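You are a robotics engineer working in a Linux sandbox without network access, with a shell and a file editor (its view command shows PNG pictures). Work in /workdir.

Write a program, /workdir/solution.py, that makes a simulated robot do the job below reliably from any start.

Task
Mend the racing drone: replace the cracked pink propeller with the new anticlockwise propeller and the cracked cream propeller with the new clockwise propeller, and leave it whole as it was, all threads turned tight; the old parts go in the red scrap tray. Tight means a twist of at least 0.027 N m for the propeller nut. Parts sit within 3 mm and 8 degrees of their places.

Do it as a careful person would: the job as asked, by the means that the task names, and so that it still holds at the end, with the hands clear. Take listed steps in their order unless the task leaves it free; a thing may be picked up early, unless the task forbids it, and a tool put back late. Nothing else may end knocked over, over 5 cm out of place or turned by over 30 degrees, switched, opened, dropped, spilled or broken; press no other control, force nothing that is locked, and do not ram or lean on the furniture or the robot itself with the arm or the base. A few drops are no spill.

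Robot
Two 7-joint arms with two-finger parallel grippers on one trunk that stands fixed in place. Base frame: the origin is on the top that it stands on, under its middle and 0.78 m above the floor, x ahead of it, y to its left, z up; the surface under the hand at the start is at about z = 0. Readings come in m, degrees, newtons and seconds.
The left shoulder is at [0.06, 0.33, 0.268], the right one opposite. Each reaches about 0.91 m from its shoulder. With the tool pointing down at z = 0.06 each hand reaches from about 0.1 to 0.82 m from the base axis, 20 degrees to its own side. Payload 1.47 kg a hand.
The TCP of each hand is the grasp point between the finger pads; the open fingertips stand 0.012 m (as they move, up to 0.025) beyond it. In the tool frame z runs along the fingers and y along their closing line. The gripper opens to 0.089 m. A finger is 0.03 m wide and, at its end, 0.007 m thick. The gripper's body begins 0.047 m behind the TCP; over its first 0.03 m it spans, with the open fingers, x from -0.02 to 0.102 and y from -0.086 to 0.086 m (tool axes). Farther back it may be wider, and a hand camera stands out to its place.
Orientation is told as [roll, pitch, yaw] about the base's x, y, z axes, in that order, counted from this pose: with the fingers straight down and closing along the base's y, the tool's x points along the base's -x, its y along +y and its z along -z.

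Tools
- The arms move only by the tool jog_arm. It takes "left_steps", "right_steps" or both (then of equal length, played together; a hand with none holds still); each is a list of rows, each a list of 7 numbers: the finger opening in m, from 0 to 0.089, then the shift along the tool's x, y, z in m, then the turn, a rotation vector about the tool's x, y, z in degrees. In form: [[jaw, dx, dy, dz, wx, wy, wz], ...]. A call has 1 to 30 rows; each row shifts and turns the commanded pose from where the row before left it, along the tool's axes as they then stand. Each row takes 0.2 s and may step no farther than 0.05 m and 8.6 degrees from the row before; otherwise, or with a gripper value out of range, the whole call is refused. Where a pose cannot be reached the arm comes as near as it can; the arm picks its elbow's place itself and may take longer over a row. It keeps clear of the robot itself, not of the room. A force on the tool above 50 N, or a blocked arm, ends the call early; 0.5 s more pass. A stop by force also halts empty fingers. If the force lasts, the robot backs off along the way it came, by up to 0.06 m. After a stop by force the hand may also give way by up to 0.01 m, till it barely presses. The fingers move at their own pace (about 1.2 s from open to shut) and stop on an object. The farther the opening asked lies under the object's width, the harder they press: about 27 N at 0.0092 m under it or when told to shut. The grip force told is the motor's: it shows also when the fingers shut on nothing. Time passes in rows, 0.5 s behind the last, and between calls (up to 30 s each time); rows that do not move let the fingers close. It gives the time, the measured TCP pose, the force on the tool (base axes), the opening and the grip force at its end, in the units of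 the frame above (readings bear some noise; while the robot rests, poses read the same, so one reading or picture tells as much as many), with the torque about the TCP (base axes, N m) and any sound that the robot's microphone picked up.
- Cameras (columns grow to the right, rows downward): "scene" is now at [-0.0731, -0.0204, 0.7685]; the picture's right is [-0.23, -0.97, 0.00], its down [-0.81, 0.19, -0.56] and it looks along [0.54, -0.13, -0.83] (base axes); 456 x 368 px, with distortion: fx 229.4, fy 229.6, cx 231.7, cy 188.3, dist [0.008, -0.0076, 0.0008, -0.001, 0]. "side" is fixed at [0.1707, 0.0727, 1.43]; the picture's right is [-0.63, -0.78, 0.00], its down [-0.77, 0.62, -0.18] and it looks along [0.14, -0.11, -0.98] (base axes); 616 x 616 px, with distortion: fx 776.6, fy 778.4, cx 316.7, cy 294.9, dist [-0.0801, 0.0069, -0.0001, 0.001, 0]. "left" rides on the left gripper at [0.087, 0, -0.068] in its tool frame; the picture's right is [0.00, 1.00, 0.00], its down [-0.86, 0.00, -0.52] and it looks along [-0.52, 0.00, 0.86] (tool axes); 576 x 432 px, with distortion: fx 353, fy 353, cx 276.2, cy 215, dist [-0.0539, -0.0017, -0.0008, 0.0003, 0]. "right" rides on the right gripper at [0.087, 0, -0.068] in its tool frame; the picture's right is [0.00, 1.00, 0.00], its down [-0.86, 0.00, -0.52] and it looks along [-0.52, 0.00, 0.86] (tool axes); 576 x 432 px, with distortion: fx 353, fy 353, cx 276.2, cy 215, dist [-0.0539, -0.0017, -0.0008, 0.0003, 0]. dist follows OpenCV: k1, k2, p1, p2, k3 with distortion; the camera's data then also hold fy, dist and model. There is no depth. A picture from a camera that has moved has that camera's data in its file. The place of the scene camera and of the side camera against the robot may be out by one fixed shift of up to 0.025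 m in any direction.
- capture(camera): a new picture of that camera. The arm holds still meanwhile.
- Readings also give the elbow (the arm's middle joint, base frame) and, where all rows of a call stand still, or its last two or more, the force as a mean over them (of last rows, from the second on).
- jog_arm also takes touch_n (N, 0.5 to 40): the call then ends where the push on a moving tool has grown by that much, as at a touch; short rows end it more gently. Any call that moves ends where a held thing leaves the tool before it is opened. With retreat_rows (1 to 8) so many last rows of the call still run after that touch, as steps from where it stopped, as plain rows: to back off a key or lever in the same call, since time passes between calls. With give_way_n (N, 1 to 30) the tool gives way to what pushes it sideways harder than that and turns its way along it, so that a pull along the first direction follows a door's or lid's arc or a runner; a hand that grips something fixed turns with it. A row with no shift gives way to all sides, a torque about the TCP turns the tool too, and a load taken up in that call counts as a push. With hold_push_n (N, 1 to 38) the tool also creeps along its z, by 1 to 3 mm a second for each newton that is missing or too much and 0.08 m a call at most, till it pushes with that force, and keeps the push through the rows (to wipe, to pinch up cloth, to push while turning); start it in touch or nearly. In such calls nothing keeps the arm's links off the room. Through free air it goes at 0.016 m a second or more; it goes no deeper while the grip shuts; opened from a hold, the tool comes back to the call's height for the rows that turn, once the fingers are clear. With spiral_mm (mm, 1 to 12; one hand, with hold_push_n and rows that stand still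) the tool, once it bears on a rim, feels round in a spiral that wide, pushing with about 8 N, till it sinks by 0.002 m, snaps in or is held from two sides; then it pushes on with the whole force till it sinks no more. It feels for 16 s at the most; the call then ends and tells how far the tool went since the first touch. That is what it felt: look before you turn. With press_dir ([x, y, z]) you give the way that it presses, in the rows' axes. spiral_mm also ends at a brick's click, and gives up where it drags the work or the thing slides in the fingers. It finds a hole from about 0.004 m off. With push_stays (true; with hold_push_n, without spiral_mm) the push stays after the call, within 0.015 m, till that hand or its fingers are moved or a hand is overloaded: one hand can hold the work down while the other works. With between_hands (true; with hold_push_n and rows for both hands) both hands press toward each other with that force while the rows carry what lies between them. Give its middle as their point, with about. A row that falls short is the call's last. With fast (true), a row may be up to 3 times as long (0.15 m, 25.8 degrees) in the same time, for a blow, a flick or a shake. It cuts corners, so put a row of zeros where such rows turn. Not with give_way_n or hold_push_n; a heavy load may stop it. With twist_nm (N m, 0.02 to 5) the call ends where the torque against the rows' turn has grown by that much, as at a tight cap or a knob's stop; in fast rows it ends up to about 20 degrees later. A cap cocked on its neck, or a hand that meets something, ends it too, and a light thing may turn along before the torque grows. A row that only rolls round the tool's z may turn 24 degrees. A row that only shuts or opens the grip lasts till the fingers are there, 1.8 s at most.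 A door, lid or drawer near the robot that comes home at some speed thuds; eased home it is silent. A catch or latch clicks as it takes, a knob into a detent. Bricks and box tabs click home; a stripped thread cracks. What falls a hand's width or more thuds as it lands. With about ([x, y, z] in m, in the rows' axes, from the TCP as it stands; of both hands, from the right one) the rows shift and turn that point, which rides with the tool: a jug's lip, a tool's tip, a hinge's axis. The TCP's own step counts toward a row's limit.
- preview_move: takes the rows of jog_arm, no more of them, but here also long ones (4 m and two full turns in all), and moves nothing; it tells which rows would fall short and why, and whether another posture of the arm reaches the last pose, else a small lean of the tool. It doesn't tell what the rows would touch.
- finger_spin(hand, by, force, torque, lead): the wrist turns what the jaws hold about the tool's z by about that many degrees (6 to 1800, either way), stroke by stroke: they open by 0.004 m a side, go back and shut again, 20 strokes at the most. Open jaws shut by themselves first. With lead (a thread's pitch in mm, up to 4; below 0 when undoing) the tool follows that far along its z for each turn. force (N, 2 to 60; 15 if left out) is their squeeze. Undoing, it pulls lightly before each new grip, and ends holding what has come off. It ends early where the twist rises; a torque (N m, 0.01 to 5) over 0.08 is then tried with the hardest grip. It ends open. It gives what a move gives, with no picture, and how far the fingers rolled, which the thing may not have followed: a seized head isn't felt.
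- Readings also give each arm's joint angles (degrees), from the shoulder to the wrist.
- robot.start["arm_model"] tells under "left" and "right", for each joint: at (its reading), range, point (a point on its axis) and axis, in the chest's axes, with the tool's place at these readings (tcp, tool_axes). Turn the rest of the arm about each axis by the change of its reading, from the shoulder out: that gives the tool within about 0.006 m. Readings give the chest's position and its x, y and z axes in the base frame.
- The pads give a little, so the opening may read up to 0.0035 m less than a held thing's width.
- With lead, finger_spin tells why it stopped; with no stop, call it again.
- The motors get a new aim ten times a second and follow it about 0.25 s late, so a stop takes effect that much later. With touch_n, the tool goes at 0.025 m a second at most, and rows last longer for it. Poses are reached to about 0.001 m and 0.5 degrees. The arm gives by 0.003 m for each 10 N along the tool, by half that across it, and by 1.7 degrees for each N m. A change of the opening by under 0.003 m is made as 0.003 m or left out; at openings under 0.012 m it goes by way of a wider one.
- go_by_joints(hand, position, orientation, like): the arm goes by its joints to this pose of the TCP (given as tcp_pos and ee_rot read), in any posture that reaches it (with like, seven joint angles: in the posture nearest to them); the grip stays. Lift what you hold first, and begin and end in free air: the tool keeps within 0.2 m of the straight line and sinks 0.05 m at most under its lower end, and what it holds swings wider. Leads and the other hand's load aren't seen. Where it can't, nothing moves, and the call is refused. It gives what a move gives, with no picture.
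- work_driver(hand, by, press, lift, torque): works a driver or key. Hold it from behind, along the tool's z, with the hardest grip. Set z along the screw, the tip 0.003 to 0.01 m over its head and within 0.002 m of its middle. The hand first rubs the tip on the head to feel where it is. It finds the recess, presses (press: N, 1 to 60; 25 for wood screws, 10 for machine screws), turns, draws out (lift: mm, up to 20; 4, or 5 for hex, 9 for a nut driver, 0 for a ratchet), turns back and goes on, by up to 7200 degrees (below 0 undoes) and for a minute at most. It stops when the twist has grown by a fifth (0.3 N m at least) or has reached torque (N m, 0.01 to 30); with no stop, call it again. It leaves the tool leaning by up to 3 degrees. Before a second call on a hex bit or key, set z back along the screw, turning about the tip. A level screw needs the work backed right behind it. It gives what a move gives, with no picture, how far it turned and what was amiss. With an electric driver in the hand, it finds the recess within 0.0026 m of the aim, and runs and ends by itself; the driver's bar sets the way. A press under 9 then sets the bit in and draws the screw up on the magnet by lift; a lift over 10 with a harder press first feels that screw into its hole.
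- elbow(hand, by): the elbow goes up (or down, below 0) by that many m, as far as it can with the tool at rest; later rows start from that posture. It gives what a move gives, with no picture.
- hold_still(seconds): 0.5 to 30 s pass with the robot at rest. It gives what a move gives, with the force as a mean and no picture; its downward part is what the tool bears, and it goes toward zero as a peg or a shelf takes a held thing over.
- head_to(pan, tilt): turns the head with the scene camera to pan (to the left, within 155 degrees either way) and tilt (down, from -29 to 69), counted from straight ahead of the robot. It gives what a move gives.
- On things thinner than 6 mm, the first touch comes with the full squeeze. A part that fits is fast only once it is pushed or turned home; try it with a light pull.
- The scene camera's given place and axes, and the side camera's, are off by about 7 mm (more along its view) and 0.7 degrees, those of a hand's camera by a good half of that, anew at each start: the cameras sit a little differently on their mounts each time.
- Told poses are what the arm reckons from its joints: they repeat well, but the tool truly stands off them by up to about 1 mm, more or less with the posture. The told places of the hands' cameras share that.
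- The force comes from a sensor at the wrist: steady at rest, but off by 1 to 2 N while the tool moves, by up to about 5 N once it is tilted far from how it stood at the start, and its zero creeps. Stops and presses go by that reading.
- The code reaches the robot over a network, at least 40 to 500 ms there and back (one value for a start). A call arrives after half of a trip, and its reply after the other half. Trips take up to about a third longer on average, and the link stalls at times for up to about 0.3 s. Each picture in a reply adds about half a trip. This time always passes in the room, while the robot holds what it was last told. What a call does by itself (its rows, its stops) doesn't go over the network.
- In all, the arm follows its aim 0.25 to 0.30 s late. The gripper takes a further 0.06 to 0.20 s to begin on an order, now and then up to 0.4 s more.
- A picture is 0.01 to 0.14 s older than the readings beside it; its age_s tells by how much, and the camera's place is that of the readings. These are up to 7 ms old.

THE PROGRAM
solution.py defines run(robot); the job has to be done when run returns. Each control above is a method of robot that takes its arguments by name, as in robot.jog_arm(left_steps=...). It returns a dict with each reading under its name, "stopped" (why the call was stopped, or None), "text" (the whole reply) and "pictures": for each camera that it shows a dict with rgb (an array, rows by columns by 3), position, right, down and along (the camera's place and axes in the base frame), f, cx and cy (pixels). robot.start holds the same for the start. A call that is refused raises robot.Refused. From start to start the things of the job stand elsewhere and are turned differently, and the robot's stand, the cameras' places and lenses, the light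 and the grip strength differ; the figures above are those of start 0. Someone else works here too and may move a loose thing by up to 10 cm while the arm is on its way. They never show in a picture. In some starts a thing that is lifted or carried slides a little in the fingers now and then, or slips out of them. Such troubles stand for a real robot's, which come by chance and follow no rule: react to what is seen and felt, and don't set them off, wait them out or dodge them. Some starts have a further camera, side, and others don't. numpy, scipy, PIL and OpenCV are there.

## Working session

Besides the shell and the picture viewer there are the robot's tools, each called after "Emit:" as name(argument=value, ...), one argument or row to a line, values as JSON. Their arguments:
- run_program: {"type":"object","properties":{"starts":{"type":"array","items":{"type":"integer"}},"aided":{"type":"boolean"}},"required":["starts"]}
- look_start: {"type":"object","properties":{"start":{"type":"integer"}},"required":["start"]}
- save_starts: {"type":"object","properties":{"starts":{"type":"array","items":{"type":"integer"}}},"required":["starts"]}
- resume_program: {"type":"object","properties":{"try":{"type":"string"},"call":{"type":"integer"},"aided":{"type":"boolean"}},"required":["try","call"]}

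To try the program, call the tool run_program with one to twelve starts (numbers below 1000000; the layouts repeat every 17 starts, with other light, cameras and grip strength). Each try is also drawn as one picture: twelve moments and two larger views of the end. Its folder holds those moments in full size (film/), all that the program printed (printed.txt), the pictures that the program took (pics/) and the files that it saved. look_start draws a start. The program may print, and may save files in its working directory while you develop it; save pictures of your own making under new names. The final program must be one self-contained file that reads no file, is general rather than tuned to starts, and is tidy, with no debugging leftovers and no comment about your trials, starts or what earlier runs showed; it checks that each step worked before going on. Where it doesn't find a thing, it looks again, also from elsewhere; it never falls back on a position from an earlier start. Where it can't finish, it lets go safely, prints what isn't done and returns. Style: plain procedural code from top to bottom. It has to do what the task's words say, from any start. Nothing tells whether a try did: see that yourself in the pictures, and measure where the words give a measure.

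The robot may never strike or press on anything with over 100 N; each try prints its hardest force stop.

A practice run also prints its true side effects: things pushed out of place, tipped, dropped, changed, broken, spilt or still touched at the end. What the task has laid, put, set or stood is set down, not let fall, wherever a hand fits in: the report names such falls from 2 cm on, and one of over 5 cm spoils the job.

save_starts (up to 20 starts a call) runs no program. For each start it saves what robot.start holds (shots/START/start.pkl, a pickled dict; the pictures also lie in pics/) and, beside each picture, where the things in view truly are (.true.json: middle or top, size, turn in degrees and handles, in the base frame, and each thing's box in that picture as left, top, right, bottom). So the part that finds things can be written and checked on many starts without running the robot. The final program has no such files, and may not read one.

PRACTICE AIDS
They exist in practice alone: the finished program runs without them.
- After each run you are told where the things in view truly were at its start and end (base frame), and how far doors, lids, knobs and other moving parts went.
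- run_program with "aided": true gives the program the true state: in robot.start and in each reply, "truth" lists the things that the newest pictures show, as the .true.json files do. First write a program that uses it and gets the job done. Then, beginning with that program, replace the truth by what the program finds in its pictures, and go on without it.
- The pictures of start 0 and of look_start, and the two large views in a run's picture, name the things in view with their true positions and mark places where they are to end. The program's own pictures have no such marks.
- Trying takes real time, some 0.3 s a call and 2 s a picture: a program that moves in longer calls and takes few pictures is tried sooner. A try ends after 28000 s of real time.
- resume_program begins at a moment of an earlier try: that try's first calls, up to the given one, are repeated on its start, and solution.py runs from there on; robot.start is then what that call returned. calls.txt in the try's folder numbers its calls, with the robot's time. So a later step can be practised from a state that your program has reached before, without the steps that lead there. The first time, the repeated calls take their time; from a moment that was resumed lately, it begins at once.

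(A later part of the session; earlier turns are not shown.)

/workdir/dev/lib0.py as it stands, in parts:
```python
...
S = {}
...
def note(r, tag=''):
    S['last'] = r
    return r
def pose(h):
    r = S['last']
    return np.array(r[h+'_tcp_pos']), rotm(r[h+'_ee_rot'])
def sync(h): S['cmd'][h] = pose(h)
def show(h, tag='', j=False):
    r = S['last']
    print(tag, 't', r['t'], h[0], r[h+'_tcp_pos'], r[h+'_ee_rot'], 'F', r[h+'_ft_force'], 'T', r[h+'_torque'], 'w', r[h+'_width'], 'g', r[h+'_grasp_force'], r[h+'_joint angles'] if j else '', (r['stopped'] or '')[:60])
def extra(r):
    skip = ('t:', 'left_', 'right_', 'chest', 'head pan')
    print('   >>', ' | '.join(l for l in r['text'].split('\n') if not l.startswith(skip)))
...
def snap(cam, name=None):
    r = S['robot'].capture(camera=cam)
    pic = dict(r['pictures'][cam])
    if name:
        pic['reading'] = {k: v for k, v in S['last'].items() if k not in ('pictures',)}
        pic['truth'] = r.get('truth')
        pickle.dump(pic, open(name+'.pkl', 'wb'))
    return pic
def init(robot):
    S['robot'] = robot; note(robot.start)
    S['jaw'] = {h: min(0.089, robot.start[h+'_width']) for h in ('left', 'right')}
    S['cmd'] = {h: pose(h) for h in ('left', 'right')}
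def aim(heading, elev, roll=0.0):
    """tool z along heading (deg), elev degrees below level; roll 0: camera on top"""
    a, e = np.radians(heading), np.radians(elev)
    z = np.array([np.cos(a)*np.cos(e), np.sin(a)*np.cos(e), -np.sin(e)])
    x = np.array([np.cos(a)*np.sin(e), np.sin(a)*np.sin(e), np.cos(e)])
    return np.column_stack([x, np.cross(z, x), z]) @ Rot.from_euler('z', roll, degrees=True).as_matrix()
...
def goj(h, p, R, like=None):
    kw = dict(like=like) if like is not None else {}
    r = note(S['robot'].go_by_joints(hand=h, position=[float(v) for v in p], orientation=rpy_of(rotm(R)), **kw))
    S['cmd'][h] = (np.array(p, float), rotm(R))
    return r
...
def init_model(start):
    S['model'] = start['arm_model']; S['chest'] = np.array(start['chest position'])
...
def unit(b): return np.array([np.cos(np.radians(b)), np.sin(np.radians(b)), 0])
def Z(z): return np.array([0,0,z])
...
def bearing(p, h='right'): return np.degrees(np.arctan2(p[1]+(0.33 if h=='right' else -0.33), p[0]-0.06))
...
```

View /workdir/view/m.png

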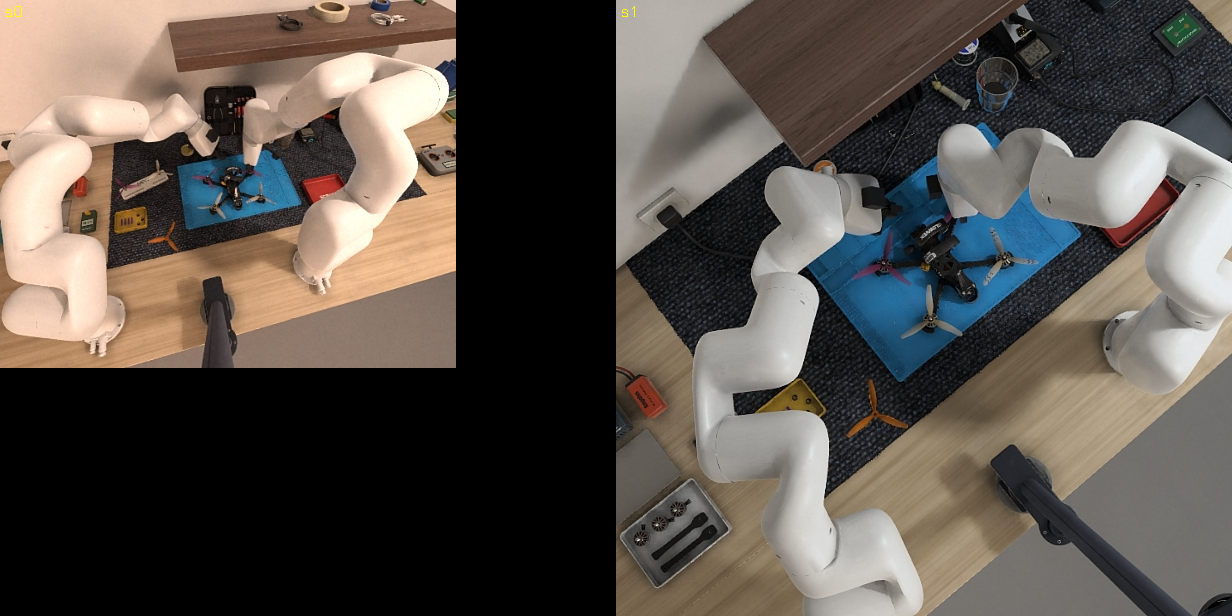

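View /workdir/runs/027_start0/film.png

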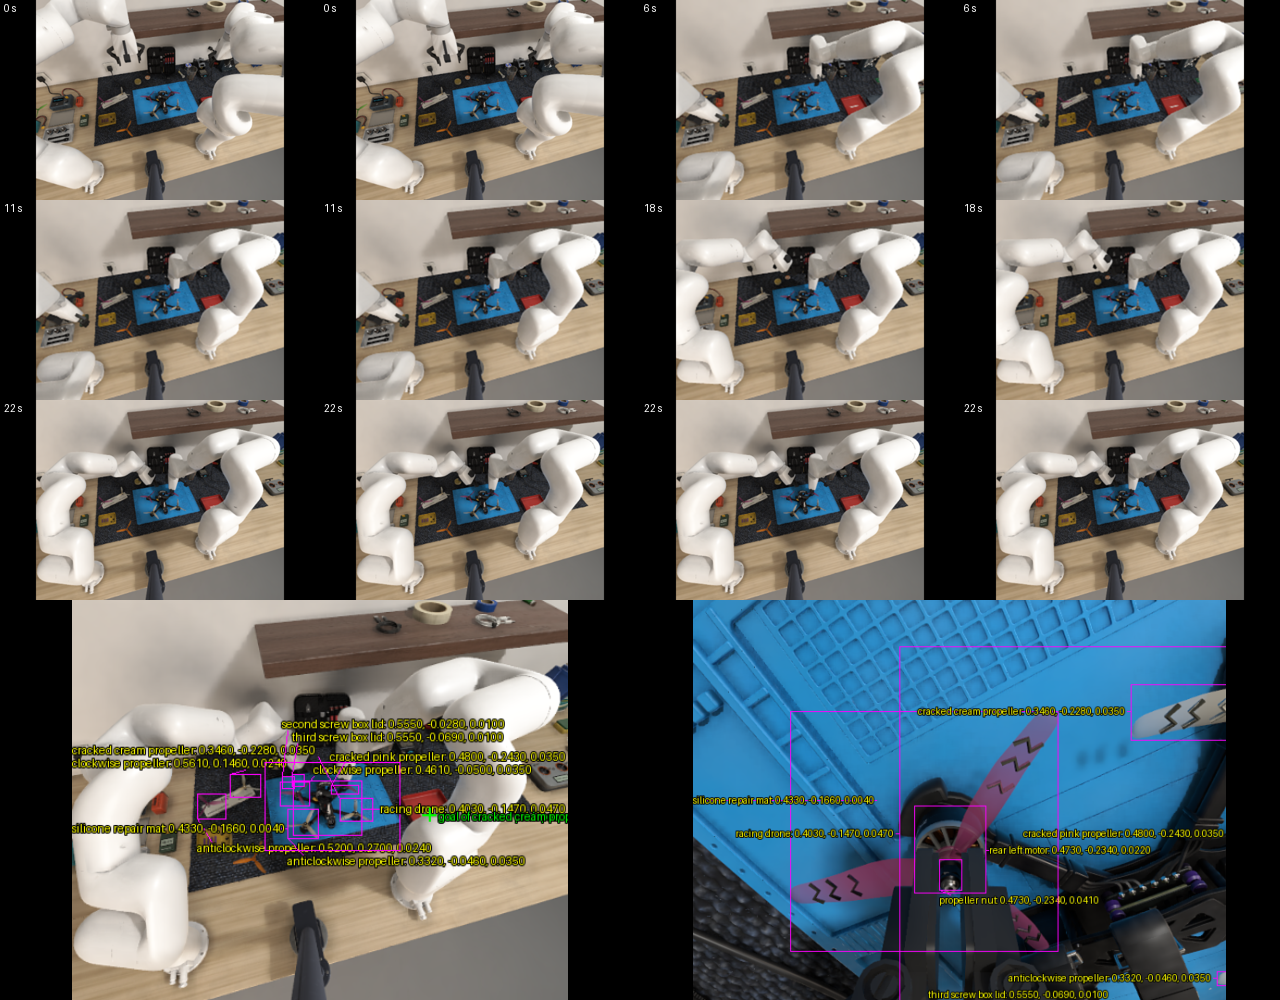

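```bash
cd /workdir; cat dev/k3.py; cat dev/k5.py
```

```text
import sys; sys.path.insert(0,'dev')
from lib0 import *
import itertools
st=pickle.load(open('shots/0/start.pkl','rb')); init_model(st)
def boxpts(x0,x1,y0,y1,z0,z1,d=0.008):
    g=[np.linspace(a,b,max(2,int(np.ceil((b-a)/d))+1)) for a,b in ((x0,x1),(y0,y1),(z0,z1))]
    P=np.array(list(itertools.product(*g)))
    on=np.zeros(len(P),bool)
    for k in range(3): on|=(P[:,k]==g[k][0])|(P[:,k]==g[k][-1])
    return P[on]
TIP=np.vstack([boxpts(-.015,.015,-.008,.008,0.012,0.025)])
HAND=np.vstack([boxpts(-.015,.015,-.012,.012,-.012,.012),boxpts(-.015,.015,-.02,.02,-.03,-.012),boxpts(-.008,.008,-.052,.052,-.045,-.033),
  boxpts(-.024,.024,-.05,.05,-.07,-.04),boxpts(-.034,.034,-.05,.05,-.15,-.07,.012),boxpts(.07,.107,-.015,.015,-.1,-.06),boxpts(.03,.08,-.006,.006,-.125,-.09),boxpts(-.055,-.03,-.02,.02,-.118,-.075),
  boxpts(-.035,.035,-.035,.035,-.28,-.15,.02)])
BOX=[(.345,.366,-.155,-.139,0,.089),(.33,.35,-.155,-.139,0,.07),(.308,.35,-.165,-.129,0,.048),(.402,.43,-.192,-.11,0.03,.073),(.435,.476,-.193,-.118,0.03,.091),(.33,.49,-.168,-.126,0,.038),
 (.59,.8,-.3,0.0,0,.2),(-1,1,-1,1,-1,.004)]
MOT={'pink':np.array([.473,-.234,0]),'cream':np.array([.339,-.237,0]),'p2':np.array([.472,-.056,0]),'c2':np.array([.336,-.058,0])}
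def dbox(P,b):
    lo=np.array(b[::2]); hi=np.array(b[1::2]); return np.linalg.norm(np.maximum(0,np.maximum(lo-P,P-hi)),axis=1).min()
def dcyl(P,c,r,z0,z1):
    a=np.maximum(0,np.hypot(P[:,0]-c[0],P[:,1]-c[1])-r); b=np.maximum(0,np.maximum(z0-P[:,2],P[:,2]-z1)); return np.hypot(a,b).min()
def clear(name,th,r,hd,e,roll,tz=0.028):
    M=MOT[name]; R=aim(hd,e,roll); p=M+r*unit(th)+Z(tz)-0.025*R[:,2]
    P=HAND@R.T+p; T=TIP@R.T+p; A=np.vstack([P,T])
    d={'drone':min(dbox(A,b) for b in BOX)}
    d['right']=min(dcyl(A,M,.026,.04,.08),dcyl(A,M,.034,.075,.1),dcyl(A,M,.06,.095,.35))
    d['props']=min(min(dcyl(P,MOT[k],.065,.03,.04),dcyl(A,MOT[k],.015,0,.047)) for k in MOT if k!=name)
    return d,p,R
if __name__=='__main__':
  for name in ('cream','pink'):
    res=[]
    for th in range(0,360,10):
      for hd in range(-130,-9,10):
        if np.cos(np.radians(hd-th-180))<0.2: continue
        for e in (25,35,45,55,65):
          for roll in range(-180,180,30):
            d,p,R=clear(name,th,0.057,hd,e,roll)
            res.append((min(d['drone'],d['right'],d['props']+0.005),th,hd,e,roll,d))
    res.sort(key=lambda t:-t[0])
    print(name)
    for hd in range(-130,-9,10):
        for t in [t for t in res if t[2]==hd][:3]: print(round(t[0],4),t[1:5],{k:round(v,3) for k,v in t[5].items()})
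import sys; sys.path.insert(0,'dev')
from k3 import *
import k3
from scipy.optimize import minimize
k3.BOX[6]=(.6,.8,-.3,0.0,0,.03)
def clear2(name,th,r,hd,e,roll,tz):
    M=MOT[name]; R=aim(hd,e,roll); p=M+r*unit(th)+Z(tz)-0.025*R[:,2]
    P=HAND@R.T+p; T=TIP@R.T+p; A=np.vstack([P,T])
    d={'drone':min(dbox(A,b) for b in k3.BOX)}
    d['right']=min(dcyl(A,M,.026,.04,.08),dcyl(A,M,.034,.075,.1),dcyl(A,M,.06,.095,.35))
    d['mot']=min(min(dcyl(A,MOT[k],.015,0,.039),dcyl(A,MOT[k],.005,0,.047)) for k in MOT if k!=name)
    d['disc']=min(dcyl(P,MOT[k],.065,.03,.04) for k in MOT if k!=name)
    return d
if __name__=='__main__':
  rng=np.random.default_rng(0)
  for name,hds in (('pink',(-130,-120,-115,-110)),('cream',(-60,-55,-50,-45))):
   for hd in hds:
    for lo,hi in ((-180,-100),(-100,-20),(-20,20),(20,100),(100,180)):
      def f(x):
        if not lo<=x[2]<=hi: return 0
        d=clear2(name,x[0],0.056,hd,x[1],x[2],0.029); return -min(d.values())
      X=np.c_[hd+180+rng.uniform(-70,70,300),rng.uniform(20,70,300),rng.uniform(lo,hi,300)]
      v=np.array([f(x) for x in X]); i=np.argmin(v)
      o=minimize(f,X[i],method='Nelder-Mead',options=dict(maxfev=150,initial_simplex=X[i]+np.vstack([np.zeros(3),np.diag([6,4,10])])))
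      x=o.x
      if o.fun<-0.011: print(name,hd,round(-o.fun,4),x.round(0),{k:round(float(v),3) for k,v in clear2(name,x[0],0.056,hd,x[1],x[2],0.029).items()})
```

```bash
cd /workdir; cat > dev/m1.py <<'E'
def heard(r): return ' '.join(l for l in r['text'].split('\n') if 'heard' in l or 'leant' in l)
def truth(cam='right'): return S['robot'].capture(camera=cam)['truth']
def near(T, word, M, rad=0.03):
    return [t for t in T if word in t['name'] and 'centre' in t and np.hypot(t['centre'][0]-M[0], t['centre'][1]-M[1])<rad]
def prop_of(t):
    pink = t['name'].startswith(('cracked pink','anticlockwise'))
    off = np.array([0.010,-0.004]) if pink else np.array([0.007,0.009])
    a = np.radians(t['yaw']+90); c,s = np.cos(a),np.sin(a)
    hub = np.array(t['centre'][:2]) - np.array([[c,-s],[s,c]])@off
    return np.r_[hub,0], (t['yaw']+(98 if pink else 70))%120
def state(M, cam='right'):
    T = truth(cam)
    return ([(x['centre'],x['yaw'],x['foot_top_z']) for x in near(T,'nut',M)], [(x['centre'][:2],x.get('now')) for x in near(T,'motor',M)], [(x['name'][:9],x['yaw'],x['foot_top_z'],x['tilt']) for x in near(T,'propeller',M) if 'nut' not in x['name']])
def jog(h, rows, **kw):
    r = note(S['robot'].jog_arm(**{h+'_steps': [[float(v) for v in row] for row in rows]}, **kw)); S['jaw'][h]=float(rows[-1][0]); sync(h); return r
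_move = move
def move(h, p, R, jaw=None, step=0.04, **kw):
    sync(h); r = _move(h, p, R, jaw, step, **kw)
    if 'leant' in r['text']: extra(r)
    return r
def line(r, tag=''):
    print(tag, r['t'], r['right_tcp_pos'], r['right_ee_rot'][2], 'F', r['right_ft_force'], 'T', r['right_torque'][2], 'w', r['right_width'], 'L', r['left_ft_force'], (r['stopped'] or '')[:50], heard(r), end=' ')
BLOCK = {'pink': (42, aim(-115,33,-72), [31,62,13,68,56,56,-45]), 'cream': (147, aim(-55,35,-73), [78,45,2,125,30,-45,65])}
def block_pose(M, kind):
    th, R, like = BLOCK[kind]
    return M+0.056*unit(th)+Z(0.029)-0.025*R[:,2], R, like
def block_in(M, kind):
    p, R, like = block_pose(M, kind)
    S['jaw']['left']=0
    r = goj('left', p+([0,0.16,0.10] if kind=='pink' else [-0.04,0.08,0.11]), R, like); show('left','w1',True); extra(r)
    move('left', p-0.02*R[:,2]+Z(0.04), R); move('left', p, R, step=0.005, touch_n=4); show('left','block',True)
def block_out(kind):
    p,R = pose('left')
    move('left', p-0.02*R[:,2]+Z(0.04), R, step=0.02); move('left', p+([0,0.16,0.10] if kind=='pink' else [-0.04,0.08,0.11]), R)
def regrip(M, z, back):
    p,R = pose('right'); d = R.T@(M+Z(z)-p)*0.8
    n = int(max(1,np.ceil(abs(back)/24)))
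    return [[0.016,0,0,0,0,0,0],[0.016,*d,0,0,0]]+[[0.016,0,0,0,0,0,back/n]]*n+[[0.016,0,0,0,0,0,0],[0.004,0,0,0,0,0,0]]
E
cat > dev/e27.py <<'E'
def run(robot):
    init(robot); init_model(robot.start)
    h='right'; S['jaw'][h]=0.004
    M = np.array([0.473,-0.234,0]); b = bearing(M)
    block_in(M,'pink'); snap('side','s0'); snap('left','l0'); snap('right','r0')
    for k in range(2):
        yaw = S['last']['right_ee_rot'][2]
        r = jog(h, regrip(M,0.0665, yaw-(b+25))); line(r,'regrip'); print()
        for j in range(12):
            r = jog(h, [[0.004,0,0,0,0,0,-10]]+[[0.004,0,0,0,0,0,0]]*3); line(r,j); print(state(M))
E
cat dev/lib0.py dev/m1.py dev/e27.py > solution.py
```

```text
(no output)
```

Emit:
resume_program(
  try="026_start0",
  call=9,
  aided=true,
)

```text
start 0: the program ran to its end; ended at 68 s after 56 calls; force stops 0; side effects: nut rr is still touched; picture: runs/028_start0/film.png
truly, at the start (base frame, m): clockwise propeller middle [0.461, -0.05, 0.035], turned -90.0 degrees; anticlockwise propeller middle [0.52, 0.27, 0.024], turned -70.0 degrees; anticlockwise propeller middle [0.332, -0.046, 0.035], turned -90.0 degrees; clockwise propeller middle [0.561, 0.146, 0.024], turned -70.0 degrees; propeller nut middle [0.472, -0.056, 0.041], turned -90.0 degrees; propeller nut middle [0.473, -0.234, 0.041], turned -90.0 degrees; propeller nut middle [0.336, -0.058, 0.041], turned -90.0 degrees; propeller nut middle [0.339, -0.237, 0.041], turned -90.0 degrees; cracked pink propeller middle [0.483, -0.238, 0.035], turned -90.0 degrees; cracked cream propeller middle [0.346, -0.228, 0.035], turned -90.0 degrees; red scrap tray top [0.295, -0.505, 0.004], turned -90.0 degrees; soldering iron middle [0.663,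 -0.542, 0.113], turned -91.0 degrees; red scrap tray middle [0.295, -0.505, 0.013], turned -90.0 degrees; soldering iron cord middle [0.485, -0.627, 0.037]; coiled cable middle [0.688, -0.394, 0.467], turned -4.0 degrees; drinking glass middle [0.605, -0.438, 0.052], turned -90.0 degrees
truly, at the end (base frame, m): clockwise propeller middle [0.461, -0.05, 0.035], turned -90.0 degrees; anticlockwise propeller middle [0.52, 0.27, 0.024], turned -70.0 degrees; anticlockwise propeller middle [0.332, -0.046, 0.035], turned -90.0 degrees; clockwise propeller middle [0.561, 0.146, 0.024], turned -70.0 degrees; propeller nut middle [0.473, -0.234, 0.041], turned 97.0 degrees; propeller nut middle [0.336, -0.058, 0.041], turned -90.0 degrees; propeller nut middle [0.339, -0.237, 0.041], turned -90.0 degrees; cracked pink propeller middle [0.484, -0.236, 0.035], turned -77.0 degrees; cracked cream propeller middle [0.346, -0.228, 0.035], turned -90.0 degrees; rear left motor middle [0.473, -0.234, 0.022], turned to 13.4 degrees (shut 0.0, open 360.0); silicone repair mat middle [0.433, -0.166, 0.004], turned -90.0 degrees; third screw box lid middle [0.555, -0.069, 0.01], turned to -0.0 degrees (shut 0.0, open 150.0); racing drone middle [0.403, -0.147, 0.047], turned -90.0 degrees; battery connector middle [0.415, -0.11, 0.055], turned to 67.1 degrees (shut 0.0, open 82.0); rear right motor middle [0.472, -0.056, 0.022], turned to 0.0 degrees (shut 0.0, open 360.0); front left motor middle [0.339, -0.237, 0.022], turned to 0.0 degrees (shut 0.0, open 360.0)
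truly, parts that move: rear left motor turns from 0 (shut) to 360 (open) degrees: -28.8 at the start, -28.8 to 13.6 on the way, 13.4 at the end; battery connector turns from 0 (shut) to 82 (open) degrees: 67.1 at the start, 67.1 to 67.1 on the way, 67.1 at the end; front left motor turns from 0 (shut) to 360 (open) degrees: 0 at the start, 0 to 0 on the way, 0 at the end; rear right motor turns from 0 (shut) to 360 (open) degrees: 0 at the start, 0 to 0 on the way, 0 at the end; third screw box lid turns from 0 (shut) to 150 (open) degrees: -0 at the start, -0 to -0 on the way, -0 at the end; second screw box lid turns from 0 (shut) to 150 (open) degrees: -0 at the start, -0 to -0 on the way, -0 at the end; first screw box lid turns from 0 (shut) to 150 (open) degrees: -0 at the start, -0 to -0 on the way, -0 at the end
0.0081 L [0.6, 0.3, 1.2]   ([([0.473, -0.234, 0.041], -12.0, [0.038, 0.045])], [([0.473, -0.234], 13.4)], [('cracked p', -76.0, [0.031, 0.039], 0)])
1 51.2 [0.473, -0.2341, 0.0667] 58.2 F [0.3, -0.2, 0.0] T 0.0 w 0.0081 L [0.6, 0.4, 1.2]   ([([0.473, -0.234, 0.041], -2.0, [0.038, 0.045])], [([0.473, -0.234], 13.4)], [('cracked p', -77.0, [0.031, 0.039], 0)])
2 52.9 [0.473, -0.2341, 0.0667] 67.9 F [-0.2, 0.2, -0.1] T 0.0 w 0.0081 L [0.8, 0.4, 1.1]   ([([0.473, -0.234, 0.041], 8.0, [0.038, 0.045])], [([0.473, -0.234], 13.4)], [('cracked p', -76.0, [0.031, 0.039], 0)])
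3 54.5 [0.473, -0.234, 0.0667] 78.2 F [-0.2, 0.0, -0.1] T 0.0 w 0.0081 L [0.8, 0.6, 1.1]   ([([0.473, -0.234, 0.041], 18.0, [0.038, 0.045])], [([0.473, -0.234], 13.4)], [('cracked p', -77.0, [0.031, 0.039], 0)])
4 56.2 [0.4729, -0.234, 0.0668] 88.1 F [0.1, 0.0, -0.2] T -0.01 w 0.0081 L [0.6, 0.4, 1.0]   ([([0.473, -0.234, 0.041], 28.0, [0.038, 0.045])], [([0.473, -0.234], 13.5)], [('cracked p', -76.0, [0.031, 0.039], 0)])
5 57.8 [0.4729, -0.234, 0.0668] 98.2 F [0.1, -0.1, -0.1] T 0.0 w 0.0081 L [0.8, 0.4, 1.1]   ([([0.473, -0.234, 0.041], 38.0, [0.038, 0.045])], [([0.473, -0.234], 13.4)], [('cracked p', -77.0, [0.031, 0.039], 0)])
6 59.5 [0.4729, -0.234, 0.0668] 108.0 F [-0.2, 0.0, -0.1] T 0.01 w 0.0081 L [0.6, 0.2, 1.1]   ([([0.473, -0.234, 0.041], 48.0, [0.038, 0.045])], [([0.473, -0.234], 13.4)], [('cracked p', -77.0, [0.031, 0.039], 0)])
7 61.2 [0.4729, -0.234, 0.0668] 117.9 F [-0.1, 0.3, -0.1] T 0.0 w 0.0081 L [0.7, 0.3, 1.1]   ([([0.473, -0.234, 0.041], 58.0, [0.038, 0.045])], [([0.473, -0.234], 13.4)], [('cracked p', -76.0, [0.031, 0.039], 0)])
8 62.8 [0.4729, -0.234, 0.0669] 128.3 F [0.0, -0.2, -0.1] T 0.0 w 0.0081 L [0.8, 0.5, 1.0]   ([([0.473, -0.234, 0.041], 68.0, [0.038, 0.045])], [([0.473, -0.234], 13.4)], [('cracked p', -76.0, [0.031, 0.039], 0)])
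9 64.5 [0.4729, -0.2341, 0.0669] 138.1 F [-0.1, 0.2, 0.0] T 0.0 w 0.0081 L [0.9, 0.3, 1.2]   ([([0.473, -0.234, 0.041], 78.0, [0.038, 0.045])], [([0.473, -0.234], 13.4)], [('cracked p', -76.0, [0.031, 0.039], 0)])
10 66.1 [0.4728, -0.234, 0.0669] 148.2 F [-0.1, 0.1, 0.1] T 0.0 w 0.0081 L [1.0, 0.6, 1.2]   ([([0.473, -0.234, 0.041], 88.0, [0.038, 0.045])], [([0.473, -0.234], 13.4)], [('cracked p', -76.0, [0.031, 0.039], 0)])
11 67.7 [0.4728, -0.2342, 0.0671] 158.1 F [-0.1, 0.0, 0.0] T -0.01 w 0.0081 L [0.8, 0.5, 1.2]   ([([0.473, -0.234, 0.041], 97.0, [0.038, 0.045])], [([0.473, -0.234], 13.4)], [('cracked p', -77.0, [0.031, 0.039], 0)])
```

```bash
cd /workdir; cut -c1-250 runs/028_start0/printed.txt | head -22
```

```text
w1 t 15.8 l [0.524, -0.0179, 0.1419] [55.5, 15.1, 144.9] F [0.0, 0.3, 0.9] T [0.07, -0.06, 0.02] w 0.0889 g 0.1 [29.6, 33.9, -14.5, 97.8, 66.3, 78.7, -59.3] 
   >> 
block t 20.2 l [0.5238, -0.1772, 0.0424] [55.8, 15.2, 145.0] F [0.5, 0.5, 1.1] T [0.08, -0.02, -0.03] w 0.0 g 22.2 [37.4, 56.6, -6.8, 75.9, 74.0, 66.4, -54.1] 
regrip 23.5 [0.473, -0.2339, 0.0663] 38.2 F [0.0, 0.1, 0.1] T 0.0 w 0.0091 L [0.7, 0.5, 1.1]   
0 25.1 [0.4725, -0.2341, 0.0665] 48.0 F [0.2, 0.1, -0.3] T -0.01 w 0.0091 L [0.6, 0.5, 1.1]   ([([0.472, -0.234, 0.041], -108.0, [0.038, 0.045])], [([0.472, -0.234], -18.4)], [('cracked p', -108.0, [0.031, 0.039], 0)])
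1 26.9 [0.4729, -0.234, 0.0665] 58.1 F [-0.1, 0.0, -0.1] T 0.0 w 0.0091 L [0.6, 0.3, 1.0]   ([([0.473, -0.234, 0.041], -99.0, [0.038, 0.045])], [([0.473, -0.234], -9.0)], [('cracked p', -99.0, [0.031, 0.039], 0)])
2 28.6 [0.473, -0.2339, 0.0663] 68.0 F [-0.4, 0.0, 0.0] T 0.0 w 0.0091 L [0.5, 0.3, 1.3]   ([([0.473, -0.234, 0.041], -89.0, [0.037, 0.045])], [([0.473, -0.234], 0.7)], [('cracked p', -89.0, [0.031, 0.039], 0)])
3 30.2 [0.473, -0.2338, 0.0663] 78.0 F [-0.4, 0.1, 0.1] T -0.01 w 0.0091 L [0.6, 0.5, 1.0]   ([([0.473, -0.234, 0.041], -79.0, [0.037, 0.045])], [([0.473, -0.234], 10.7)], [('cracked p', -79.0, [0.031, 0.039], 0)])
4 32.5 [0.4728, -0.234, 0.0665] 88.1 F [-0.2, -0.2, -0.1] T 0.0 w 0.0081 L [0.7, 0.4, 1.1]   ([([0.473, -0.234, 0.041], -92.0, [0.038, 0.045])], [([0.473, -0.234], -4.6)], [('cracked p', -95.0, [0.031, 0.039], 0)])
5 34.1 [0.4729, -0.2339, 0.0664] 97.9 F [-0.4, -0.4, -0.3] T 0.0 w 0.0081 L [0.7, 0.4, 1.4]   ([([0.473, -0.234, 0.041], -82.0, [0.037, 0.045])], [([0.473, -0.234], 5.2)], [('cracked p', -85.0, [0.031, 0.039], 0)])
6 35.8 [0.4729, -0.2339, 0.0664] 107.8 F [-0.3, -0.2, 0.1] T -0.01 w 0.0081 L [0.6, 0.8, 0.9]   ([([0.473, -0.234, 0.041], -73.0, [0.037, 0.045])], [([0.473, -0.234], 13.6)], [('cracked p', -76.0, [0.031, 0.039], 0)])
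7 37.4 [0.4729, -0.2339, 0.0664] 118.0 F [-0.3, -0.2, 0.2] T -0.02 w 0.0081 L [0.6, 0.9, 1.2]   ([([0.473, -0.234, 0.041], -63.0, [0.037, 0.045])], [([0.473, -0.234], 13.6)], [('cracked p', -76.0, [0.031, 0.039], 0)])
8 39.1 [0.4728, -0.2339, 0.0664] 127.7 F [-0.5, -0.1, 0.6] T -0.01 w 0.0081 L [0.7, 0.8, 1.1]   ([([0.473, -0.234, 0.041], -54.0, [0.037, 0.045])], [([0.473, -0.234], 13.6)], [('cracked p', -76.0, [0.031, 0.039], 0)])
9 40.7 [0.4728, -0.234, 0.0664] 138.0 F [0.1, -0.1, 0.0] T 0.0 w 0.0081 L [0.7, 0.5, 1.2]   ([([0.473, -0.234, 0.041], -43.0, [0.037, 0.045])], [([0.473, -0.234], 13.5)], [('cracked p', -76.0, [0.031, 0.039], 0)])
10 42.4 [0.4728, -0.2342, 0.0664] 148.0 F [-0.2, -0.4, 0.2] T 0.0 w 0.0081 L [0.6, 0.4, 1.0]   ([([0.473, -0.234, 0.041], -33.0, [0.038, 0.045])], [([0.473, -0.234], 13.4)], [('cracked p', -76.0, [0.031, 0.039], 0)])
11 44.0 [0.4728, -0.2342, 0.0664] 157.9 F [-0.3, -0.5, 0.0] T 0.0 w 0.0081 L [0.9, 0.3, 0.9]   ([([0.473, -0.234, 0.041], -23.0, [0.038, 0.045])], [([0.473, -0.234], 13.4)], [('cracked p', -76.0, [0.031, 0.039], 0)])
regrip 48.1 [0.473, -0.2341, 0.0667] 38.1 F [-0.1, -0.2, -0.1] T 0.0 w 0.0081 L [0.7, 0.5, 1.0]   
0 49.5 [0.473, -0.2341, 0.0667] 48.2 F [0.1, -0.2, -0.1] T 0.0 w 0.0081 L [0.6, 0.3, 1.2]   ([([0.473, -0.234, 0.041], -12.0, [0.038, 0.045])], [([0.473, -0.234], 13.4)], [('cracked p', -76.0, [0.031, 0.039], 0)])
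1 51.2 [0.473, -0.2341, 0.0667] 58.2 F [0.3, -0.2, 0.0] T 0.0 w 0.0081 L [0.6, 0.4, 1.2]   ([([0.473, -0.234, 0.041], -2.0, [0.038, 0.045])], [([0.473, -0.234], 13.4)], [('cracked p', -77.0, [0.031, 0.039], 0)])
2 52.9 [0.473, -0.2341, 0.0667] 67.9 F [-0.2, 0.2, -0.1] T 0.0 w 0.0081 L [0.8, 0.4, 1.1]   ([([0.473, -0.234, 0.041], 8.0, [0.038, 0.045])], [([0.473, -0.234], 13.4)], [('cracked p', -76.0, [0.031, 0.039], 0)])
3 54.5 [0.473, -0.234, 0.0667] 78.2 F [-0.2, 0.0, -0.1] T 0.0 w 0.0081 L [0.8, 0.6, 1.1]   ([([0.473, -0.234, 0.041], 18.0, [0.038, 0.045])], [([0.473, -0.234], 13.4)], [('cracked p', -77.0, [0.031, 0.039], 0)])
4 56.2 [0.4729, -0.234, 0.0668] 88.1 F [0.1, 0.0, -0.2] T -0.01 w 0.0081 L [0.6, 0.4, 1.0]   ([([0.473, -0.234, 0.041], 28.0, [0.038, 0.045])], [([0.473, -0.234], 13.5)], [('cracked p', -76.0, [0.031, 0.039], 0)])
```

```bash
cd /workdir; cat > dev/e28.py <<'E'
def run(robot):
    init(robot); init_model(robot.start)
    h='right'; S['jaw'][h]=0.004; S['jaw']['left']=0
    M = np.array([0.473,-0.234,0]); b = bearing(M)
    r = jog(h, [[0.004,0,0,0,0,0,24]]*5)
    for k in range(4):
        yaw = S['last']['right_ee_rot'][2]
        r = jog(h, regrip(M,0.0665, yaw-(b+145))); line(r,'regrip'); print()
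        for j in range(12):
            r = jog(h, [[0.004,0,0,0,0,0,10]]+[[0.004,0,0,0,0,0,0]]*5); s=state(M)
            print(k,j,r['right_ee_rot'][2],'F',r['right_ft_force'],'T',r['right_torque'][2],r['right_width'],'L',r['left_ft_force'],heard(r),'nut',s[0][0][1:],'mot',s[1], 'rel', (s[0][0][1]-s[1][0][1]+90+180)%360-180, s[2][0][1])
E
cat dev/lib0.py dev/m1.py dev/e28.py > solution.py; tail -2 runs/028_start0/calls.txt
```

```text
64 67.7 s jog_arm
65 67.8 s capture
```

Emit:
resume_program(
  try="028_start0",
  call=64,
  aided=true,
)

```text
start 0: the program ran to its end; ended at 183 s after 101 calls; force stops 0; side effects: nut rr is still touched; picture: runs/029_start0/film.png
truly, at the start (base frame, m): clockwise propeller middle [0.461, -0.05, 0.035], turned -90.0 degrees; anticlockwise propeller middle [0.52, 0.27, 0.024], turned -70.0 degrees; anticlockwise propeller middle [0.332, -0.046, 0.035], turned -90.0 degrees; clockwise propeller middle [0.561, 0.146, 0.024], turned -70.0 degrees; propeller nut middle [0.472, -0.056, 0.041], turned -90.0 degrees; propeller nut middle [0.473, -0.234, 0.041], turned -90.0 degrees; propeller nut middle [0.336, -0.058, 0.041], turned -90.0 degrees; propeller nut middle [0.339, -0.237, 0.041], turned -90.0 degrees; cracked pink propeller middle [0.483, -0.238, 0.035], turned -90.0 degrees; cracked cream propeller middle [0.346, -0.228, 0.035], turned -90.0 degrees; red scrap tray top [0.295, -0.505, 0.004], turned -90.0 degrees; soldering iron middle [0.663, -0.542, 0.113], turned -91.0 degrees; red scrap tray middle [0.295, -0.505, 0.013], turned -90.0 degrees; soldering iron cord middle [0.485, -0.627, 0.037]; coiled cable middle [0.688, -0.394, 0.467], turned -4.0 degrees; drinking glass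 middle [0.605, -0.438, 0.052], turned -90.0 degrees
truly, at the end (base frame, m): clockwise propeller middle [0.461, -0.05, 0.035], turned -90.0 degrees; anticlockwise propeller middle [0.52, 0.27, 0.024], turned -70.0 degrees; anticlockwise propeller middle [0.332, -0.046, 0.035], turned -90.0 degrees; clockwise propeller middle [0.561, 0.146, 0.024], turned -70.0 degrees; propeller nut middle [0.471, -0.056, 0.041], turned -90.0 degrees; propeller nut middle [0.473, -0.234, 0.041], turned -160.0 degrees; propeller nut middle [0.335, -0.058, 0.041], turned -90.0 degrees; cracked pink propeller middle [0.472, -0.245, 0.035], turned -160.0 degrees; cracked cream propeller middle [0.346, -0.228, 0.035], turned -90.0 degrees; red scrap tray top [0.295, -0.505, 0.004], turned -90.0 degrees; rear left motor middle [0.473, -0.234, 0.022], turned to -70.4 degrees (shut 0.0, open 360.0); silicone repair mat middle [0.433, -0.166, 0.004], turned -90.0 degrees; third screw box lid middle [0.555, -0.069, 0.01], turned to -0.0 degrees (shut 0.0, open 150.0); racing drone middle [0.403, -0.147, 0.047], turned -90.0 degrees; battery connector middle [0.415, -0.11, 0.055], turned to 67.1 degrees (shut 0.0, open 82.0); rear right motor middle [0.471, -0.056, 0.022], turned to 0.0 degrees (shut 0.0, open 360.0)
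truly, parts that move: rear left motor turns from 0 (shut) to 360 (open) degrees: -28.8 at the start, -71.3 to 13.6 on the way, -70.4 at the end; battery connector turns from 0 (shut) to 82 (open) degrees: 67.1 at the start, 67.1 to 67.1 on the way, 67.1 at the end; front left motor turns from 0 (shut) to 360 (open) degrees: 0 at the start, 0 to 0 on the way, 0 at the end; rear right motor turns from 0 (shut) to 360 (open) degrees: 0 at the start, 0 to 0 on the way, 0 at the end; third screw box lid turns from 0 (shut) to 150 (open) degrees: -0 at the start, -0 to -0 on the way, -0 at the end; second screw box lid turns from 0 (shut) to 150 (open) degrees: -0 at the start, -0 to -0 on the way, -0 at the end; first screw box lid turns from 0 (shut) to 150 (open) degrees: -0 at the start, -0 to -0 on the way, -0 at the end
T 0.06 0.0088 L [1.5, -0.6, 0.9]  nut (-161.0, [0.037, 0.045]) mot [([0.473, -0.234], -71.2)] rel 0.19999999999998863 -161.0
2 9 58.3 F [-0.2, 0.4, -0.2] T 0.05 0.0091 L [1.4, -0.4, 1.0]  nut (-161.0, [0.037, 0.045]) mot [([0.473, -0.234], -71.1)] rel 0.09999999999999432 -161.0
2 10 48.3 F [-0.5, -0.1, -0.2] T 0.0 0.0091 L [1.1, 0.1, 0.9]  nut (-161.0, [0.037, 0.045]) mot [([0.473, -0.234], -70.8)] rel -0.19999999999998863 -161.0
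2 11 38.3 F [0.2, -0.1, -0.2] T 0.0 0.0088 L [0.9, 0.0, 1.0]  nut (-161.0, [0.037, 0.045]) mot [([0.473, -0.234], -70.7)] rel -0.30000000000001137 -161.0
regrip 158.2 [0.4727, -0.2341, 0.067] 158.2 F [-0.2, 0.0, 0.0] T 0.0 w 0.0088 L [0.8, 0.2, 0.9]   
3 0 148.2 F [0.0, 0.0, -0.2] T 0.0 0.0081 L [0.9, 0.1, 0.9]  nut (-153.0, [0.037, 0.045]) mot [([0.473, -0.234], -62.7)] rel -0.30000000000001137 -153.0
3 1 137.9 F [-0.1, -0.3, -0.2] T 0.03 0.0081 L [1.4, -0.3, 1.0]  nut (-161.0, [0.037, 0.045]) mot [([0.473, -0.234], -71.1)] rel 0.09999999999999432 -161.0
3 2 128.0 F [-0.3, 0.3, -0.3] T 0.07 0.0088 L [1.9, -0.5, 1.1]  nut (-161.0, [0.037, 0.045]) mot [([0.473, -0.234], -71.3)] rel 0.30000000000001137 -161.0
3 3 117.8 F [-0.2, 0.2, -0.2] T 0.02 0.0091 L [1.4, 0.0, 0.8]  nut (-161.0, [0.037, 0.045]) mot [([0.473, -0.234], -71.0)] rel 0.0 -161.0
3 4 107.9 F [-0.2, 0.1, -0.1] T 0.01 0.0091 L [1.4, 0.1, 0.7]  nut (-161.0, [0.037, 0.045]) mot [([0.473, -0.234], -70.9)] rel -0.09999999999999432 -161.0
3 5 98.2 F [0.0, -0.1, -0.3] T 0.0 0.0088 L [1.0, 0.1, 1.2]  nut (-160.0, [0.037, 0.045]) mot [([0.473, -0.234], -70.5)] rel 0.5 -160.0
3 6 87.9 F [-0.1, -0.1, 0.3] T 0.0 0.0081 L [1.1, 0.1, 1.1]  nut (-152.0, [0.037, 0.045]) mot [([0.473, -0.234], -62.1)] rel 0.09999999999999432 -152.0
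3 7 78.2 F [-0.4, -0.1, 0.0] T 0.02 0.0081 L [1.1, 0.0, 1.1]  nut (-161.0, [0.037, 0.045]) mot [([0.473, -0.234], -70.9)] rel -0.09999999999999432 -161.0
3 8 68.0 F [-0.3, -0.5, -0.2] T 0.06 0.0088 L [1.6, -0.3, 1.0]  nut (-161.0, [0.037, 0.045]) mot [([0.473, -0.234], -71.2)] rel 0.19999999999998863 -161.0
3 9 58.0 F [-0.2, 0.3, 0.1] T 0.03 0.0091 L [1.5, -0.1, 1.1]  nut (-161.0, [0.037, 0.045]) mot [([0.473, -0.234], -71.1)] rel 0.09999999999999432 -161.0
3 10 48.2 F [-0.5, -0.2, 0.2] T 0.0 0.0091 L [1.0, 0.1, 1.2]  nut (-161.0, [0.037, 0.045]) mot [([0.473, -0.234], -70.8)] rel -0.19999999999998863 -161.0
3 11 38.3 F [0.1, 0.1, -0.2] T 0.0 0.0088 L [0.9, -0.1, 1.1]  nut (-160.0, [0.037, 0.045]) mot [([0.473, -0.234], -70.4)] rel 0.4000000000000057 -160.0
```

```bash
cd /workdir; cut -c1-250 runs/029_start0/printed.txt | head -32
```

```text
regrip 73.4 [0.4731, -0.2336, 0.0665] 158.3 F [-0.1, -0.4, -0.1] T 0.0 w 0.0081 L [0.7, 0.2, 1.2]   
0 0 148.1 F [0.0, 0.1, -0.2] T 0.0 0.0081 L [0.8, 0.3, 1.2]  nut (-32.0, [0.038, 0.045]) mot [([0.473, -0.234], -70.6)] rel 128.60000000000002 -160.0
0 1 138.3 F [0.0, -0.1, -0.3] T 0.0 0.0081 L [0.6, 0.4, 1.0]  nut (-41.0, [0.038, 0.045]) mot [([0.473, -0.234], -70.5)] rel 119.5 -160.0
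0 2 128.4 F [-0.1, 0.3, -0.1] T 0.0 0.0081 L [0.6, 0.3, 1.0]  nut (-51.0, [0.038, 0.045]) mot [([0.473, -0.234], -70.5)] rel 109.5 -160.0
0 3 118.4 F [-0.2, 0.0, -0.2] T 0.01 0.0081 L [0.8, 0.3, 1.1]  nut (-61.0, [0.038, 0.045]) mot [([0.473, -0.234], -70.6)] rel 99.60000000000002 -160.0
0 4 108.3 F [-0.2, 0.1, -0.2] T 0.0 0.0081 L [0.7, 0.4, 1.2]  nut (-71.0, [0.038, 0.045]) mot [([0.473, -0.234], -70.5)] rel 89.5 -160.0
0 5 98.4 F [-0.1, 0.1, -0.4] T 0.0 0.0081 L [0.8, 0.3, 1.0]  nut (-81.0, [0.038, 0.045]) mot [([0.473, -0.234], -70.6)] rel 79.60000000000002 -160.0
0 6 88.4 F [0.0, -0.2, 0.0] T 0.0 0.0081 L [0.8, 0.3, 1.1]  nut (-91.0, [0.038, 0.045]) mot [([0.473, -0.234], -70.5)] rel 69.5 -160.0
0 7 78.3 F [-0.2, 0.0, -0.2] T 0.01 0.0081 L [0.8, 0.3, 1.1]  nut (-101.0, [0.038, 0.045]) mot [([0.473, -0.234], -70.5)] rel 59.5 -160.0
0 8 68.4 F [-0.2, -0.1, 0.1] T 0.01 0.0081 L [0.8, 0.4, 1.1]  nut (-111.0, [0.038, 0.045]) mot [([0.473, -0.234], -70.6)] rel 49.599999999999994 -160.0
0 9 58.2 F [0.0, 0.1, -0.2] T 0.01 0.0081 L [0.9, 0.4, 1.0]  nut (-121.0, [0.038, 0.045]) mot [([0.473, -0.234], -70.6)] rel 39.599999999999994 -160.0
0 10 48.4 F [0.0, -0.2, -0.2] T 0.0 0.0081 L [0.8, 0.5, 1.0]  nut (-131.0, [0.037, 0.045]) mot [([0.473, -0.234], -70.6)] rel 29.599999999999994 -160.0
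0 11 38.5 F [0.1, -0.2, -0.1] T 0.02 0.0081 L [1.1, 0.3, 1.3]  nut (-141.0, [0.037, 0.045]) mot [([0.473, -0.234], -70.8)] rel 19.80000000000001 -161.0
regrip 101.6 [0.4724, -0.234, 0.0668] 157.7 F [-0.1, 0.1, -0.4] T 0.0 w 0.0081 L [0.8, 0.3, 1.2]   
1 0 147.9 F [0.2, 0.0, -0.1] T 0.02 0.0081 L [1.1, -0.1, 1.2]  nut (-151.0, [0.037, 0.045]) mot [([0.473, -0.234], -70.8)] rel 9.800000000000011 -161.0
1 1 138.1 F [0.0, -0.1, 0.0] T 0.04 0.0081 L [1.3, -0.1, 1.0]  nut (-160.0, [0.037, 0.045]) mot [([0.473, -0.234], -70.9)] rel 0.9000000000000057 -161.0
1 2 128.2 F [0.4, -0.1, -0.1] T 0.1 0.0088 L [2.2, -0.6, 0.9]  nut (-161.0, [0.037, 0.045]) mot [([0.473, -0.234], -71.3)] rel 0.30000000000001137 -161.0
1 3 118.1 F [0.0, 0.3, -0.3] T 0.03 0.0091 L [1.2, 0.2, 1.1]  nut (-161.0, [0.037, 0.045]) mot [([0.473, -0.234], -70.8)] rel -0.19999999999998863 -161.0
1 4 107.8 F [0.3, -1.0, -0.5] T 0.02 0.0091 L [0.9, 0.5, 1.1]  nut (-161.0, [0.037, 0.045]) mot [([0.473, -0.234], -70.8)] rel -0.19999999999998863 -161.0
1 5 98.0 F [-0.3, 0.4, -0.1] T 0.0 0.0088 L [0.9, 0.3, 0.9]  nut (-159.0, [0.037, 0.045]) mot [([0.473, -0.234], -69.6)] rel 0.5999999999999943 -159.0
1 6 88.2 F [0.4, 0.3, 0.0] T 0.01 0.0081 L [0.8, 0.3, 1.1]  nut (-152.0, [0.037, 0.045]) mot [([0.473, -0.234], -62.2)] rel 0.19999999999998863 -152.0
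1 7 78.1 F [0.3, 0.0, -0.3] T 0.03 0.0081 L [1.2, 0.1, 0.9]  nut (-161.0, [0.037, 0.045]) mot [([0.473, -0.234], -70.9)] rel -0.09999999999999432 -161.0
1 8 67.9 F [0.1, 0.2, -0.1] T 0.06 0.0088 L [1.6, -0.3, 0.8]  nut (-161.0, [0.037, 0.045]) mot [([0.473, -0.234], -71.2)] rel 0.19999999999998863 -161.0
1 9 58.1 F [0.0, 0.1, -0.2] T 0.04 0.0091 L [1.4, 0.1, 0.8]  nut (-161.0, [0.037, 0.045]) mot [([0.473, -0.234], -71.0)] rel 0.0 -161.0
1 10 47.8 F [-0.2, 0.0, -0.2] T 0.0 0.0091 L [1.0, 0.2, 1.0]  nut (-161.0, [0.037, 0.045]) mot [([0.473, -0.234], -70.7)] rel -0.30000000000001137 -161.0
1 11 37.8 F [-0.2, -0.2, -0.2] T 0.01 0.0088 L [0.7, 0.3, 0.9]  nut (-160.0, [0.037, 0.045]) mot [([0.473, -0.234], -70.3)] rel 0.30000000000001137 -160.0
regrip 130.1 [0.4724, -0.2338, 0.0664] 158.2 F [0.0, -0.1, -0.4] T 0.0 w 0.0088 L [0.9, 0.2, 1.0]   
2 0 148.2 F [0.2, 0.2, -0.6] T 0.0 0.0081 L [0.7, 0.2, 1.0]  nut (-152.0, [0.037, 0.045]) mot [([0.473, -0.234], -62.1)] rel 0.09999999999999432 -152.0
2 1 138.3 F [0.0, 0.0, -0.1] T 0.02 0.0081 L [1.2, 0.0, 1.0]  nut (-161.0, [0.037, 0.045]) mot [([0.473, -0.234], -71.0)] rel 0.0 -161.0
2 2 128.3 F [-0.1, 0.3, -0.2] T 0.06 0.0088 L [1.6, -0.3, 0.9]  nut (-161.0, [0.037, 0.045]) mot [([0.473, -0.234], -71.2)] rel 0.19999999999998863 -161.0
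2 3 118.1 F [-0.2, 0.3, -0.3] T 0.03 0.0091 L [1.2, 0.0, 0.9]  nut (-161.0, [0.037, 0.045]) mot [([0.473, -0.234], -71.0)] rel 0.0 -161.0
2 4 108.4 F [0.0, 0.0, -0.3] T 0.01 0.0091 L [0.9, 0.1, 1.1]  nut (-161.0, [0.037, 0.045]) mot [([0.473, -0.234], -70.9)] rel -0.09999999999999432 -161.0
```

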